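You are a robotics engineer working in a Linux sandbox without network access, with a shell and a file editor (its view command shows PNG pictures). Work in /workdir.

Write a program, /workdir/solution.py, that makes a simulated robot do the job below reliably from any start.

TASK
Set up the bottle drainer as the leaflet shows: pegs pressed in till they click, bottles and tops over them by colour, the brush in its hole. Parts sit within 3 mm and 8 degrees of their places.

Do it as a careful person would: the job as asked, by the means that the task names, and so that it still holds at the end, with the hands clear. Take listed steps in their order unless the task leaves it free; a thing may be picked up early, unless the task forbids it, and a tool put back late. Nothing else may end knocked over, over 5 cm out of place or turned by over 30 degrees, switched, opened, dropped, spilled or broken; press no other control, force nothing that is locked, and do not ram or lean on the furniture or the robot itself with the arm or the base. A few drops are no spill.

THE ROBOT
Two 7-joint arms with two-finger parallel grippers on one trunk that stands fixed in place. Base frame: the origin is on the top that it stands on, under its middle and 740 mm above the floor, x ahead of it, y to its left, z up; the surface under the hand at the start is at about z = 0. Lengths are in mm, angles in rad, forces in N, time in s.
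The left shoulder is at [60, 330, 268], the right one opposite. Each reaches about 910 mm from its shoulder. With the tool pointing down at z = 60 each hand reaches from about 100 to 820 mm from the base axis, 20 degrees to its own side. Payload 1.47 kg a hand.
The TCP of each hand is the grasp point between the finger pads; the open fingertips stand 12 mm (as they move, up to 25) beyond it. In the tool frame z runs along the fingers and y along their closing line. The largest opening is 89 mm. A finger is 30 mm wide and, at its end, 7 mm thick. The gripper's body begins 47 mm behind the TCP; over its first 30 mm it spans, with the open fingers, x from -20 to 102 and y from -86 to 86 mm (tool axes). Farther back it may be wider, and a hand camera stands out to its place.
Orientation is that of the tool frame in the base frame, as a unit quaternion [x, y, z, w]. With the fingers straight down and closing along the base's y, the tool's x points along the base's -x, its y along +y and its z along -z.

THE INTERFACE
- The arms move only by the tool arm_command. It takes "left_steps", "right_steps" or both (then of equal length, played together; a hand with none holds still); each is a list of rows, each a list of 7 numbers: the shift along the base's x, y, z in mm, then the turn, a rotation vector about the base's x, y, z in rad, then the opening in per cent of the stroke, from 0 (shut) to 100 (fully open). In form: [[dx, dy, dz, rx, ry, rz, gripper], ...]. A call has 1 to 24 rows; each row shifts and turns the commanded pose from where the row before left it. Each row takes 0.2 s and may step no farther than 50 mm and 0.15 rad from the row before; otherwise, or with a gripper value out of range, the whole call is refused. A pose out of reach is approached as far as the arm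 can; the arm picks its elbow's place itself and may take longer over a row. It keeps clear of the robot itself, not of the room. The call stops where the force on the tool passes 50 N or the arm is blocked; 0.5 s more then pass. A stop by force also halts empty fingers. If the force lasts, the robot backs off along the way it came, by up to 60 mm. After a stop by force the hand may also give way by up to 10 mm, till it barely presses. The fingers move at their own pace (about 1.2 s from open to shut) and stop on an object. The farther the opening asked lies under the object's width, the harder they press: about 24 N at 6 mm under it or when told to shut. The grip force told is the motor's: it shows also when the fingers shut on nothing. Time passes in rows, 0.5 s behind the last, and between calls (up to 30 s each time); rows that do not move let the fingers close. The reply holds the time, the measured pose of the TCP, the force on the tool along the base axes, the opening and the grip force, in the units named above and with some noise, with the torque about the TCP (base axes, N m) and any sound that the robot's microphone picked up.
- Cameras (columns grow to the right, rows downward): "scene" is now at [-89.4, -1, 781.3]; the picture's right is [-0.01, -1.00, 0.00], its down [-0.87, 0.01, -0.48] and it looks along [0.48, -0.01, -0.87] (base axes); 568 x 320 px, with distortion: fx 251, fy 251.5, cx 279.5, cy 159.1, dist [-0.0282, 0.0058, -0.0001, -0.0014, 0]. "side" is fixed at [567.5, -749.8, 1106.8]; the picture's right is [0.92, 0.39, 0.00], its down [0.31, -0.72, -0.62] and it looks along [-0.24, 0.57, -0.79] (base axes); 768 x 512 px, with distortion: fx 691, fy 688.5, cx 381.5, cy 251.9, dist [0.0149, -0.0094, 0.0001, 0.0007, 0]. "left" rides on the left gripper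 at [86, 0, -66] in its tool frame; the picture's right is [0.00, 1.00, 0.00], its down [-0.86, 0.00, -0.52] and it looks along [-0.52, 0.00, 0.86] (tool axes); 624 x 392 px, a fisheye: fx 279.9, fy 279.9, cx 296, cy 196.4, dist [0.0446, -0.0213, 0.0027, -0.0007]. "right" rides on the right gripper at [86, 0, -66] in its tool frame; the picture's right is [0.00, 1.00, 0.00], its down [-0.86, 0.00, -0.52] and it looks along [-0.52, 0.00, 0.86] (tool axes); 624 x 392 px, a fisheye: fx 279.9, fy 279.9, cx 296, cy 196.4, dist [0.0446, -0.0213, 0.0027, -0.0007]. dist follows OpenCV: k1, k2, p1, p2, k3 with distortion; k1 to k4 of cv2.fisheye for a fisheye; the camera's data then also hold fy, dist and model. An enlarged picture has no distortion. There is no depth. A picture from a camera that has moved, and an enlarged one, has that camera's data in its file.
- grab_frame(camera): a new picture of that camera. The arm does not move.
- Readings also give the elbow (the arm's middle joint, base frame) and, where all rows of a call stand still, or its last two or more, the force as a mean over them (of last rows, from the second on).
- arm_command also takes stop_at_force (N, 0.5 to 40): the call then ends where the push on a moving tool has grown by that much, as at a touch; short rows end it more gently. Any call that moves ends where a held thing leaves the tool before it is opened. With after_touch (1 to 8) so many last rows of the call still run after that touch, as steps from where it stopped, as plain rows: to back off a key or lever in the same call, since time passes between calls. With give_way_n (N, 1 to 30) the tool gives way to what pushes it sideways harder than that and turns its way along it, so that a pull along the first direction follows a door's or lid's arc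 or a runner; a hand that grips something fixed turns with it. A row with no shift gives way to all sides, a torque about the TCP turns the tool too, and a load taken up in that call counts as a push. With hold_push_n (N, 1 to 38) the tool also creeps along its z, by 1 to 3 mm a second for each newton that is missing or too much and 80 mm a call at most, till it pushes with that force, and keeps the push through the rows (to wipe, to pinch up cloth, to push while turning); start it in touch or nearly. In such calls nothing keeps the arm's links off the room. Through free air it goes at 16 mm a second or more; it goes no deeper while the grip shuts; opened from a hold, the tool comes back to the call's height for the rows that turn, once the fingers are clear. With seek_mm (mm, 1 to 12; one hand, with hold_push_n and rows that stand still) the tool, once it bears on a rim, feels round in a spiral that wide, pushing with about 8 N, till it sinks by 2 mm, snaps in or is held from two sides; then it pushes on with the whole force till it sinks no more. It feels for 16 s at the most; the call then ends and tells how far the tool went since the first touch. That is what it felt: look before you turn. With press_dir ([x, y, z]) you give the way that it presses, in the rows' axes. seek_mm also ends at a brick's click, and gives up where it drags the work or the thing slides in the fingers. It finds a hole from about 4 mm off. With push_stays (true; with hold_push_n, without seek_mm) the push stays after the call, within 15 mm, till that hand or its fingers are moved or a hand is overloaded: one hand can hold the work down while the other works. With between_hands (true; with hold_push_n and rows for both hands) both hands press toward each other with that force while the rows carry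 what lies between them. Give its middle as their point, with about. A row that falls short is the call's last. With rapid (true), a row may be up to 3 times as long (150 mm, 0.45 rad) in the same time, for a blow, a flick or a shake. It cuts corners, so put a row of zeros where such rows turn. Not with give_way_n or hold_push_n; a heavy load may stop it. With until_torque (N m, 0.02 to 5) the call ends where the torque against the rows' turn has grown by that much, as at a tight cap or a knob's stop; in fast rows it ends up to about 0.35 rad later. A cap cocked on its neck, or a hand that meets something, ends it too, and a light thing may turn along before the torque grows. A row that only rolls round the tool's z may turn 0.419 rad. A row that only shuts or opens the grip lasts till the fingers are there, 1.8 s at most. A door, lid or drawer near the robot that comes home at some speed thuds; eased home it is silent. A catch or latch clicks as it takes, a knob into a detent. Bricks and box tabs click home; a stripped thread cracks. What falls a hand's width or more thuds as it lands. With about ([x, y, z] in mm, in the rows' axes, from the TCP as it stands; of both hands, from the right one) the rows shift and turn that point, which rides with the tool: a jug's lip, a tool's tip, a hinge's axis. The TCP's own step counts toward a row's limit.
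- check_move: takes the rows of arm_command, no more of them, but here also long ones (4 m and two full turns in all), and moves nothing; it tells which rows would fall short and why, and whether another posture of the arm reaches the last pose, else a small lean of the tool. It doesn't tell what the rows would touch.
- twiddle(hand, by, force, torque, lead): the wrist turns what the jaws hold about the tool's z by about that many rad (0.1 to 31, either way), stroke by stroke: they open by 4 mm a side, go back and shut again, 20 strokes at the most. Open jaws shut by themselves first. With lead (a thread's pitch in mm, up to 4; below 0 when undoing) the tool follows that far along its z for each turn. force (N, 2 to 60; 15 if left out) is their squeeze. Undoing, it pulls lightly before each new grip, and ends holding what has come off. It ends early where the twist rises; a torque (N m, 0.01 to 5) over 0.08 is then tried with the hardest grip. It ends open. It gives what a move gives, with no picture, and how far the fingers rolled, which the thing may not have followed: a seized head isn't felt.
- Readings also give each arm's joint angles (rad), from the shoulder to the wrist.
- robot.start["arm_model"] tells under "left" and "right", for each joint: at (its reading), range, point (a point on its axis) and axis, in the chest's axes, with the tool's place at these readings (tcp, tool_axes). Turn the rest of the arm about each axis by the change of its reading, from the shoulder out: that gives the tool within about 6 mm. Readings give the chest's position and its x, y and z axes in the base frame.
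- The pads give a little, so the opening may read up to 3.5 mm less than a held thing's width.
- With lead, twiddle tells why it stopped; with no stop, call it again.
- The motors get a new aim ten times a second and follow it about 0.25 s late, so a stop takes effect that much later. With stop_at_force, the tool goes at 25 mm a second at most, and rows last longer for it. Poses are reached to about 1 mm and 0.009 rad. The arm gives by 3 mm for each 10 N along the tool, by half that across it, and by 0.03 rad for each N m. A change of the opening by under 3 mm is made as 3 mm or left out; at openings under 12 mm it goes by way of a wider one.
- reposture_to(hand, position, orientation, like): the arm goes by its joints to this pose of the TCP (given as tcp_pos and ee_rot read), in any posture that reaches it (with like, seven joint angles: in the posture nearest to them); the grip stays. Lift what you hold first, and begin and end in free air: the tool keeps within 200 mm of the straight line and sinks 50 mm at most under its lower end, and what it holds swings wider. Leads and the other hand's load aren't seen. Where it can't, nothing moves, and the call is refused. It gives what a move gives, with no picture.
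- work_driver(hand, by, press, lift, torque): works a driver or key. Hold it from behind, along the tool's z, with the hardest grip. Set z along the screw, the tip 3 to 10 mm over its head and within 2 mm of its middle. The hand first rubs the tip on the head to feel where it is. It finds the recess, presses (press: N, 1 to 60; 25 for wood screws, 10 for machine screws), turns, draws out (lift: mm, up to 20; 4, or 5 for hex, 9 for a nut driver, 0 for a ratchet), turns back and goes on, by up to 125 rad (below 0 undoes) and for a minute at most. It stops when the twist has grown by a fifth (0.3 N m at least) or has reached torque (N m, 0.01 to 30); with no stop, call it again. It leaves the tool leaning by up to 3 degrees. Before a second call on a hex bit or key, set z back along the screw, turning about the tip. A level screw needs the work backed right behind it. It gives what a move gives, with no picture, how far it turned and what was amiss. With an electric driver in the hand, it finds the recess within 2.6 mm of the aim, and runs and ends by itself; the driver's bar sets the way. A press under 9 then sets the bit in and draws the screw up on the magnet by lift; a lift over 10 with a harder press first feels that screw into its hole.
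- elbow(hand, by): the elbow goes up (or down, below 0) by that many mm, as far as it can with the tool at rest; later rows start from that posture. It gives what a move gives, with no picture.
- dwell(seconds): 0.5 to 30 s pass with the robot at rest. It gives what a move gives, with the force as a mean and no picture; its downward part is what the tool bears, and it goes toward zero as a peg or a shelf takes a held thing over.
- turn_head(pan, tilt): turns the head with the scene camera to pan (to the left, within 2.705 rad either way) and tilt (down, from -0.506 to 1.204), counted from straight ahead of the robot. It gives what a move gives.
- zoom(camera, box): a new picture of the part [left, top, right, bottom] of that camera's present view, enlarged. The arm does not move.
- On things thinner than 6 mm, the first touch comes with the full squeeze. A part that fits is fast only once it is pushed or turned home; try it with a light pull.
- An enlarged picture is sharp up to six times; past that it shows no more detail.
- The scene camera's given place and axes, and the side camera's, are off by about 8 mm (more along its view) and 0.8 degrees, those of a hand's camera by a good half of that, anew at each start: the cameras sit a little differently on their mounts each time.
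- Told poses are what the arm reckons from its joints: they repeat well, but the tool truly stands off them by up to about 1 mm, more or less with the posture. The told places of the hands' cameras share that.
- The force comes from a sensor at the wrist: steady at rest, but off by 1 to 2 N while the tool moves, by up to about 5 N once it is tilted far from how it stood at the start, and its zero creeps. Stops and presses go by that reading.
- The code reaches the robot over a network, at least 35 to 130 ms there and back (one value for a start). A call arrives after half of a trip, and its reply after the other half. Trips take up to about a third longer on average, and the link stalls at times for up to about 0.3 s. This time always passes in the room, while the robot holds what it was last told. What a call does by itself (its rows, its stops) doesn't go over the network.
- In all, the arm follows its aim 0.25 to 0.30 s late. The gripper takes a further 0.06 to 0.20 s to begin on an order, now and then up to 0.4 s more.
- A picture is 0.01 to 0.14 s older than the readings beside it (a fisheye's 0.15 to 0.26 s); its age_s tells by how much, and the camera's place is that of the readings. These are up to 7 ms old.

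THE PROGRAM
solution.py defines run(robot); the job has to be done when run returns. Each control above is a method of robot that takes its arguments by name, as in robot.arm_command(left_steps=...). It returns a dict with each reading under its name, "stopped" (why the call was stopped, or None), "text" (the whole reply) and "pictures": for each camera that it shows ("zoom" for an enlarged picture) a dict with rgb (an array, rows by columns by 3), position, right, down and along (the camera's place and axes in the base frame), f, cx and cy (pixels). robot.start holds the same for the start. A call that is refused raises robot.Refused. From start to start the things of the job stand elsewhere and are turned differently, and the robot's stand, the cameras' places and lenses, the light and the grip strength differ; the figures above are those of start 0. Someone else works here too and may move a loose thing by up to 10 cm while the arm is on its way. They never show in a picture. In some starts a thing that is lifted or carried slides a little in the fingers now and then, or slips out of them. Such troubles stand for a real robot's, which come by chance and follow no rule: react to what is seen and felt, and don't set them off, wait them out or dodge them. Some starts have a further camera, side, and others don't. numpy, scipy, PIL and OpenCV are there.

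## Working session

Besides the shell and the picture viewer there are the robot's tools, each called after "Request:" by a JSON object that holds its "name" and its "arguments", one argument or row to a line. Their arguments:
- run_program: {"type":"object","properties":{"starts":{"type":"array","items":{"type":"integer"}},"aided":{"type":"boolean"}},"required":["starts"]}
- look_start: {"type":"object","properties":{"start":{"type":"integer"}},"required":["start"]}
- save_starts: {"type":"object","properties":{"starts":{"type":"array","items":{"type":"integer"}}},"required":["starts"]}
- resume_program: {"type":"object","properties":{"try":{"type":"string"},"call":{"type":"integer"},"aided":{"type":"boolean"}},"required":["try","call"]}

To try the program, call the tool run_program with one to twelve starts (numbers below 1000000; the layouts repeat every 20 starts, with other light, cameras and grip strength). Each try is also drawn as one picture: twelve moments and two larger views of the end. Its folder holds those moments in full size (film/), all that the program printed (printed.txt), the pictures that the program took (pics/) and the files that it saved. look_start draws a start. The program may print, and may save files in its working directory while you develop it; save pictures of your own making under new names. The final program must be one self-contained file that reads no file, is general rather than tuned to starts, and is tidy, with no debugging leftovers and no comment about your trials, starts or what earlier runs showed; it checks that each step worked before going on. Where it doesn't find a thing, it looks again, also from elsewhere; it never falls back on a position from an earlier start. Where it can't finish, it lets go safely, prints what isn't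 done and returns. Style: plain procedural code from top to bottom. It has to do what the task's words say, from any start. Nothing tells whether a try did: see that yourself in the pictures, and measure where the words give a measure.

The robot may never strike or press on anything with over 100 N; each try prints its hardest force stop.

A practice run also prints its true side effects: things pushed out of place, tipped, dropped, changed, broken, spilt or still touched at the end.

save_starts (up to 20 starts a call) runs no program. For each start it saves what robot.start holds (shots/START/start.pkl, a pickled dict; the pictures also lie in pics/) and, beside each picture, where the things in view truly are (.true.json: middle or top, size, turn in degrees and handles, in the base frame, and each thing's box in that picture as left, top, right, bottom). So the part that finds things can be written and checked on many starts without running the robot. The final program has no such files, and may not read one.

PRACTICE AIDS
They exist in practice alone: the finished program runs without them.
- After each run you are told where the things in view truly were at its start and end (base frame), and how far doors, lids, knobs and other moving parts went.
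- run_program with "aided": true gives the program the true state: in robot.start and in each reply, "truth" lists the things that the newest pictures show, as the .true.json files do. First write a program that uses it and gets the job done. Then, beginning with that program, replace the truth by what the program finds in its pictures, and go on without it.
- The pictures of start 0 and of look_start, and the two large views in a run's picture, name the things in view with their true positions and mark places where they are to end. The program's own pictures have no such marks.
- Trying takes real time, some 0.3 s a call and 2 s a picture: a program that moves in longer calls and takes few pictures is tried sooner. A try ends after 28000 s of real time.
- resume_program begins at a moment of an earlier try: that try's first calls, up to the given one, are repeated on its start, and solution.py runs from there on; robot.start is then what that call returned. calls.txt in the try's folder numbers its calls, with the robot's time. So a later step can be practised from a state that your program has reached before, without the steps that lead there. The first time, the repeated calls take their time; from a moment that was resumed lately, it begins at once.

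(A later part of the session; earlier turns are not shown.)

View /workdir/start0/pics/000_side.png

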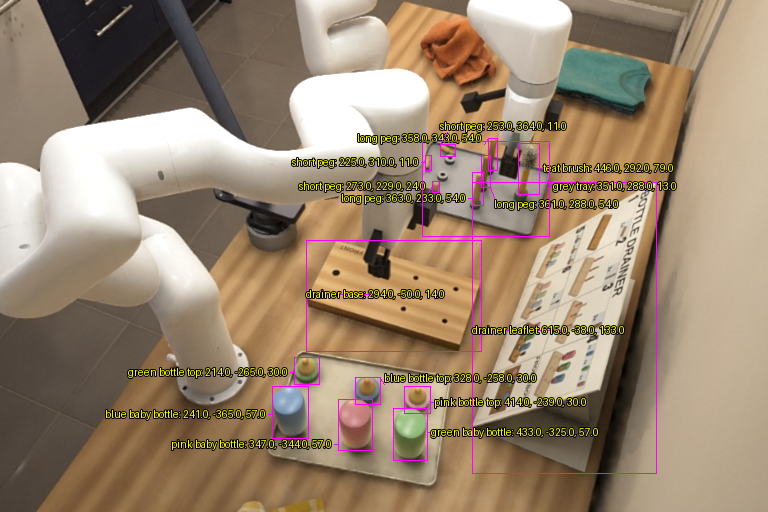

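```bash
cd /workdir && sed -n 20,125p runs/016_start2/log.txt | cut -c1-260
```

```text
   51 photo 7 left
   51 find_plate ({},base,[280.4  50.9   0. ],120) ->  base m[278.7  53.6   0. ] a[-66. -75.   0.] s0.79
        base m[278.7  53.6   0. ] a[-66. -75.   0.] s0.79
   56 photo 8 left
        base m[273.3  50.3   0. ] a[-66. -75.   0.] s0.81
   61 photo 9 left
        base m[275.   47.4   0. ] a[-66. -75.   0.] s0.84
calib n 28 std 0.14 [ 4.3  0.8 -4. ] [-0.8 -0.   6.3]
   66 photo 10 left
   70 photo 11 left
   70 find_plate ({},tray,[263.4 319.5  41.8],120) ->  tray m[289.8 330.6   0. ] a[  -0. -100.    0.] s0.99
   70 find_plate ({},tray,[263.4 319.5  41.8],120) ->  tray m[289.6 330.5   0. ] a[   0. -100.    0.] s1.00
   70 look_at ([310. 320.   0.],0) missing [('bottle', 'pink'), ('bottle', 'green'), ('bottle', 'blue'), ('top', 'pink'), ('top', 'green'), ('top', 'blue'), ('short peg', 'peg')]
   81 reposture (left,[120. 690. 380.],yaw-100/t0,[-0.1 -0.8 -0.8  2.  -0.6  1.7 -2.6]) -> None
   89 photo 12 right
   93 photo 13 right
   93 look_at ([ 310. -280.    0.],0) missing [('short peg', 'peg')]
  112 reposture (right,[ 120. -690.  380.],yaw100/t0,[-0.1 -0.8 -0.8  2.  -0.6  1.7 -2.6]) -> None
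  120 photo 14 left
  124 photo 15 left
        tray m[289.4 330.7   0. ] a[  -0. -100.    0.] s1.00
  124 look_at ([239.6 330.4   0. ],0) missing []
  124 PLAN pe long peg m[299.3 385.5  53.6] a[ -0.  -0. 100.] s0.95 left cost 0.3 w24 pick ([299.4 385.5  74.2],yaw60/t0) place ([377.9 107.5  83.2],yaw-30/t0) 
  132 photo 16 left
  144 descend (left,[299.1 384.5  74.1],yaw60/t0) -> True
  146 grip (left,pe long peg m[299.  384.5  53.5] a[  0.  -0. 100.] s1.00,[299.1 384.5  74.1],yaw60/t0,23.8) -> None
  148 take (pe long peg m[299.3 385.5  53.6] a[ -0.  -0. 100.] s0.95,{}) -> True
  153 photo 17 left
        base m[277.4  49.2   0. ] a[-67. -74.   0.] s0.99
  153 photo 18 left
  154 held long peg foot [-0.4 -0.  70.5] -> [-0.4 -0.  69.8] dax [0.1 0.  0. ] s0.85  TRUE d[ 0.6  0.9 -0.7] tilt0 z[129.0, 228.0]
  164 descend (left,[377.9 107.1  99.8],yaw60/t0,[-0.4 -0.  69.8]) -> True
  185 feel 17.2:0,0,0 16.1:0,0,-0 14.2:0,0,0 12.9:0,0,0 11.8:0,-0,0 10.3:-1,0,3 9.9:0,1,4 9.4:-1,-0,6 7.4:-0,-0,5 6.5:-0,-0,7 5.7:-2,1,11 5.5:-1,1,12 5.2:-0,-0,13 4.8:-1,0,16 4.5:-0,1,18 3.2:-1,0,18 1.3:-0,1,19 0.2:0,-0,18 -1.4:-0,-1,18 -3.6:1,0,18 -5.3:0,1,17
  185 lower (left,pe long peg m[377.7 106.9  62.5] a[  0.   0. 100.] s0.00,True) -> -6.5
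  191 let_go (left) -> pe long peg m[377.1 106.7  56. ] a[ -0.   0. 100.] s0.00
  191 install (left,0) -> False
  195 photo 19 left
        base m[277.   49.5   0. ] a[-67. -74.   0.] s0.94
  205 descend (left,[377.3 107.2 150.4],yaw60/t0) -> True
  218   ! snap None [380.6 106.3 136.7] [ 0.   0.1 14.6]
  218 feel 15.0:0,0,0 13.0:0,0,0 11.9:0,0,0 10.2:-0,0,0 8.8:0,0,0 7.0:0,0,0 5.5:0,-0,0 4.5:0,0,0 3.3:0,-0,3 3.4:-0,1,5 3.5:-0,1,9 3.2:-0,0,11 3.2:0,0,15 3.0:0,-0,16 0.3:0,0,15 dxy [ 3.3 -0.9] CLICK
  221 press_home (0) -> True
  221 fill (0) -> True
  221 PLAN pe long peg m[299.5 275.6  53.6] a[ -0.  -0. 100.] s0.94 left cost 0.5 w24 pick ([299.5 275.7  74.2],yaw-60/t0) place ([323.8  47.7  83.2],yaw60/t0) 
  231 photo 20 left
  243 descend (left,[298.7 276.4  74.2],yaw-60/t0) -> True
  244 grip (left,pe long peg m[298.7 276.3  53.5] a[ -0.  -0. 100.] s1.00,[298.7 276.4  74.2],yaw-60/t0,23.8) -> None
  247 take (pe long peg m[299.5 275.6  53.6] a[ -0.  -0. 100.] s0.94,{}) -> True
  251 photo 21 left
        base m[277.1  49.8   0. ] a[-67. -74.   0.] s0.96
  251 photo 22 left
  252 held long peg foot [ 0.3  0.  70.5] -> [ 0.8  0.1 70. ] dax [-0.6  0.   0. ] s0.90  TRUE d[ 1.2 -0.9 -0.4] tilt0 z[129.0, 229.0]
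  263 descend (left,[323.8  48.4 100. ],yaw-60/t-0,[ 0.8  0.1 70. ]) -> True
  278   ! snap None [323.9  47.8  83.5] [0.  0.5 9.8]
  278 feel 17.8:0,0,-0 16.7:0,0,-0 15.2:0,0,-0 12.9:0,0,0 12.1:0,0,-0 11.0:0,0,1 9.6:-0,1,2 8.8:-1,1,4 7.2:2,-1,2 5.9:-0,0,6 5.5:-1,1,7 5.0:-0,1,9 3.4:-0,0,10 2.3:0,0,10 0.5:0,0,10 dxy [ 0.1 -0.6] CLICK
  278 lower (left,pe long peg m[323.9  48.1  62.5] a[  0.   0. 100.] s0.00,True) -> 0.5
  285 let_go (left) -> pe long peg m[322.7  48.4  62.9] a[ -0.   1. 100.] s0.00
  285 install (left,1) -> True
  285 fill (1) -> True
  285 PLAN pe long peg m[299.4 330.5  53.5] a[ -0.  -0. 100.] s0.90 left cost 0.8 w24 pick ([299.4 330.6  74.2],yaw30/t0) place ([270.4 -11.4  83.2],yaw-75/t0) 
  290 photo 23 left
  299 descend (left,[298.4 330.1  74.1],yaw30/t0) -> True
  300 grip (left,pe long peg m[298.4 330.   53.5] a[ -0.  -0. 100.] s1.00,[298.4 330.1  74.1],yaw30/t0,23.8) -> None
  303 take (pe long peg m[299.4 330.5  53.5] a[ -0.  -0. 100.] s0.90,{}) -> True
  308 photo 24 left
        base m[276.  50.   0.] a[-67. -75.   0.] s0.98
  308 photo 25 left
  310 held long peg foot [-0.6 -0.  70.7] -> [-0.3 -0.  70.1] dax [-0.3  0.  -0. ] s0.86  TRUE d[ 0.3  0.2 -1.1] tilt0 z[129.0, 228.0]
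  317 descend (left,[269.8 -11.  100.1],yaw30/t-0,[-0.3 -0.  70.1]) -> True
  332   ! snap None [269.3 -11.5  84.6] [ 0.6  0.2 10.1]
  332 feel 18.1:0,0,-0 17.0:0,0,-0 15.0:0,0,0 13.3:0,0,0 12.5:0,0,-0 10.8:-1,-0,1 10.4:-1,0,3 9.2:-0,1,4 7.5:0,0,3 6.4:0,1,6 5.9:-0,2,7 5.1:-1,2,10 4.7:0,0,11 3.1:0,-1,10 1.5:1,0,10 dxy [-0.5 -0.5] CLICK
  332 lower (left,pe long peg m[269.5 -11.2  62.5] a[  0.   0. 100.] s0.00,True) -> 1.5
  338 let_go (left) -> pe long peg m[268.5 -11.3  64.1] a[ -0.  -0. 100.] s0.00
  338 install (left,2) -> True
  338 fill (2) -> True
  338 PLAN pe short peg m[209.5 275.6  24. ] a[ -0.  -0. 100.] s1.00 left cost 1.3 w24 pick ([209.8 275.5  49.6],yaw-15/t-14) place ([319.7 159.   58.6],yaw75/t-14) 
  346 photo 26 left
  357 descend (left,[209.  275.8  49.6],yaw-15/t-14) -> True
  358 grip (left,pe short peg m[208.6 275.9  24. ] a[ -0.  -0. 100.] s1.00,[209.  275.8  49.6],yaw-15/t-14,23.8) -> None
  361 take (pe short peg m[209.5 275.6  24. ] a[ -0.  -0. 100.] s1.00,{}) -> True
  365 photo 27 left
        base m[275.4  50.4   0. ] a[-67. -74.   0.] s0.90
  365 photo 28 left
  367 held short peg foot [11.1 -0.  45.8] -> [11.2  0.1 44.9] dax [-0.3  0.   0.1] s0.93  TRUE d[ 0.9 -0.8 -0.7] tilt1 z[131.0, 171.0]
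  377 descend (left,[319.5 158.9  76.3],yaw-15/t-14,[11.2  0.1 44.9]) -> True
  393   ! snap None [319.1 158.8  59.8] [-0.9 -1.4 13. ]
  393 feel 18.4:-0,0,0 16.1:0,0,0 15.3:0,0,0 14.0:0,0,0 11.7:-0,-1,1 11.3:-0,-0,1 10.4:-1,0,4 9.0:-1,2,6 7.4:0,0,4 6.4:-0,1,7 5.9:-1,2,10 5.4:-2,0,12 4.9:-2,0,14 4.5:-1,1,16 1.9:2,1,12 0.5:-1,-1,13 dxy [-0.4 -0.1] CLICK
  393 lower (left,pe short peg m[319.2 158.9  33. ] a[  0.   0. 100.] s0.00,True) -> 0.5
  399 let_go (left) -> pe short peg m[318.  159.   33.4] a[ -0.   1. 100.] s0.00
  399 install (left,3) -> True
  399 fill (3) -> True
  399 PLAN pe short peg m[209.4 330.6  24. ] a[ -0.  -0. 100.] s1.00 left cost 1.0 w24 pick ([209.7 330.5  49.6],yaw-15/t-14) place ([266.1  99.3  58.6],yaw-15/t-14) 
  406 photo 29 left
  416 descend (left,[209.  330.5  49.6],yaw-15/t-14) -> True
  417 grip (left,pe short peg m[208.6 330.6  24. ] a[  0.  -0. 100.] s1.00,[209.  330.5  49.6],yaw-15/t-14,23.8) -> None
  419 take (pe short peg m[209.4 330.6  24. ] a[ -0.  -0. 100.] s1.00,{}) -> True
  424 photo 30 left
        base m[274.9  50.9   0. ] a[-67. -75.   0.] s0.90
  424 photo 31 left
  425 held short peg foot [11.3  0.  44.7] -> [11.1  0.1 43.9] dax [ 0. -0. -0.] s0.85  TRUE d[ 1.  -0.3 -0.4] tilt1 z[130.0, 171.0]
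  436 descend (left,[265.1 100.1  75.3],yaw-15/t-14,[11.1  0.1 43.9]) -> True
  448   ! snap None [264.7  99.7  60.1] [ 0.9 -0.8  9.4]
  448 feel 18.4:0,0,0 16.3:0,0,0 15.1:0,0,-0 13.6:0,0,0 11.8:-0,-0,0 10.9:-0,0,1 10.0:-1,1,3 8.7:-1,-1,3 7.4:1,1,3 6.3:1,2,6 5.8:-2,-1,9 5.0:0,2,11 3.5:-0,-1,9 1.8:1,-1,9 dxy [-0.4 -0.4] CLICK
  448 lower (left,pe short peg m[265.1 100.   33. ] a[  0.   0. 100.] s0.00,True) -> 1.8
  455 let_go (left) -> pe short peg m[263.8  99.9  34.9] a[ -1.   0. 100.] s0.00
  455 install (left,4) -> True
```

```bash
cd /workdir && cat src/x7.py; tail -30 runs/019_start3/log.txt | cut -c1-300; head -c 1500 runs/016_start3/calls.txt
```

```text
PARKQ=np.array([-0.09,-0.75,-0.85,2.0,-0.55,1.67,-2.6])
def park2(h):
    p,R=tool_pose(h)
    move(h,[min(p[0],380),p[1],380]);t,R,_,_=forward(h,PARKQ);R=tool_axes(SIDE[h]*1.4);reposture(h,[120,SIDE[h]*690,380],R,PARKQ)
def goto(h,p,R):
    p=np.array(p,float)
    for sw in(0,.6,-.6,1.2,-1.2):
        q=posture(h,p,R,sw)
        if q is not None:
            try: reposture(h,p,R,q);return True
            except robot_.Refused as e: print('refused',str(e)[:80])
    print('no posture',p)
def run(robot):
    global robot_;robot_=robot
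    wake(robot);D={};T={}
    def note(r):
        for t in r['truth']:
            if 'centre' in t:T[t['name'],round(t['centre'][0]/30),round(t['centre'][1]/30)]=t
    park2('right');park2('left');robot.turn_head(pan=0,tilt=1.065);r=robot.grab_frame(camera='scene');note(r)
    JOB['lenses']['scene']=D['scene']=prepared('scene',r['pictures']['scene'])
    for i,y in enumerate((380,0,-380)): D['tile',i]=photo('scene',box_corners([300,y,0],[260,200,0]))
    T0=list(T.values());B=things('drainer base',T0)[0];JOB['base']=np.r_[B['centre'][:2],np.radians(B['yaw'])]
    for h in HANDS:
        calib(h);D['base',h]=JOB['base'];D['fix',h]=ARMS[h]['fix']
        names=('short peg','long peg','teat brush') if h=='left' else('pink baby bottle','green bottle top','blue baby bottle')
        ts=[t for t in T0 if t['name'] in names]
        c=np.mean([t['centre'] for t in ts],0);c[0]=max(c[0],300);az=bearing(h,c)+np.pi
        move(h,[*tool_pose(h)[0][:2],340])
        if goto(h,[c[0],c[1],340],tool_axes(az)):D['over',h]=photo(h,box_corners([c[0],c[1],0],[190,190,0]))
        ts=[t for t in ts if t['tilt']>45]+[t for t in ts if t['name']=='long peg'][:1]+things('teat brush',ts) if h=='left' else ts
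        for i,t in enumerate(ts):
            c=np.array(t['centre']);az=bearing(h,c)+np.pi;p=c-heading(az)*max(0,240-np.linalg.norm((c-shoulder(h))[:2]));p[2]=250
            if not goto(h,p+heading(az+np.pi/2)*70,tool_axes(az)):continue
            D['far',h,i]=photo(h,box_corners(c,[110,110,0]))
            p[2]=max(t['foot_top_z'][1]+55,165 if h=='right' else 150 if t['tilt']>45 else 205);move(h,[*p[:2],250]);move(h,p)
            D['near',h,i]=photo(h,box_corners(c,np.maximum(t['size'],30)*[.9,.9,.6]));D['t',h,i]=t;move(h,[*p[:2],250])
        park2(h)
    D['T']=T0;pickle.dump(D,open('d.pkl','wb'))
['time: 465.0', 'left_tcp_pos: [310.1, 443.5, 55.3]', 'left_width: 22.8', 'left_joint angles: [-0.819, -0.056, 0.237, 2.653, 0.318, 0.897, 0.386]', "left joints allow a turn about the tool's z of: [3.316, -2.618]"]
[310.1 443.5  55.3] yaw70/t-23 22.8
every row is in reach
['time: 466.8', 'left_tcp_pos: [310.2, 443.2, 43.8]', 'left_width: 22.8', 'left_joint angles: [-0.815, -0.017, 0.237, 2.658, 0.319, 0.855, 0.38]', "left joints allow a turn about the tool's z of: [3.316, -2.618]"]
['time: 467.6', 'left_tcp_pos: [309.8, 443.0, 44.3]', 'left_width: 22.8', 'left_joint angles: [-0.815, -0.021, 0.237, 2.66, 0.319, 0.859, 0.38]', "left joints allow a turn about the tool's z of: [3.316, -2.618]"]
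1 1.2 s arm_command
2 3.1 s reposture_to
3 4.2 s arm_command
4 6.0 s reposture_to
5 7.4 s turn_head
6 7.4 s grab_frame
7 7.5 s zoom
8 11.3 s turn_head
9 11.4 s grab_frame
10 11.4 s zoom
11 15.2 s turn_head
12 15.3 s grab_frame
13 15.3 s zoom
14 17.9 s check_move
15 23.4 s arm_command
16 25.3 s arm_command
17 25.4 s zoom
18 25.5 s check_move
19 30.1 s arm_command
20 30.1 s zoom
21 30.2 s check_move
22 34.4 s arm_command
23 34.4 s zoom
24 34.6 s check_move
25 39.1 s arm_command
26 39.2 s zoom
27 40.3 s arm_command
28 44.1 s reposture_to
29 44.1 s check_move
30 49.5 s arm_command
31 51.5 s arm_command
32 51.5 s zoom
33 51.6 s check_move
34 56.2 s arm_command
35 56.2 s zoom
36 56.4 s check_move
37 60.5 s arm_command
38 60.6 s zoom
39 60.7 s check_move
40 65.2 s arm_command
41 65.3 s zoom
42 65.5 s check_move
43 69.7 s arm_command
44 69.7 s zoom
45 69.8 s check_move
46 74.0 s arm_command
47 74.0 s zoom
48 82.3 s arm_command
49 85.6 s reposture_to
50 85.7 s check_move
51 91.8 s arm_command
52 93.8 s arm_command
53 93.8 s zoom
54 93.9 s check_move
55 98.1 s arm_command
56 98.1 s zoom
57 112.7 s arm_command
58 116.7 s reposture_to
59 116.7 s check_move
60 122.2 s arm_command
61 124.2 s arm_command
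62 124.2 s zoom
63 124.3 s check_move
64 128.4 s arm_command
65 128.5 s zoom
66 132.6 s arm_command
67 135.7 s reposture_to
68 135.7 s check_move
69 141.2 s arm_command
70 143.2 s arm_command
71 143.2 s zoom
72 143.3 s check_move
73 147.5 s arm_command
74 147.5 s zoom
75 151.3 s arm_command
```

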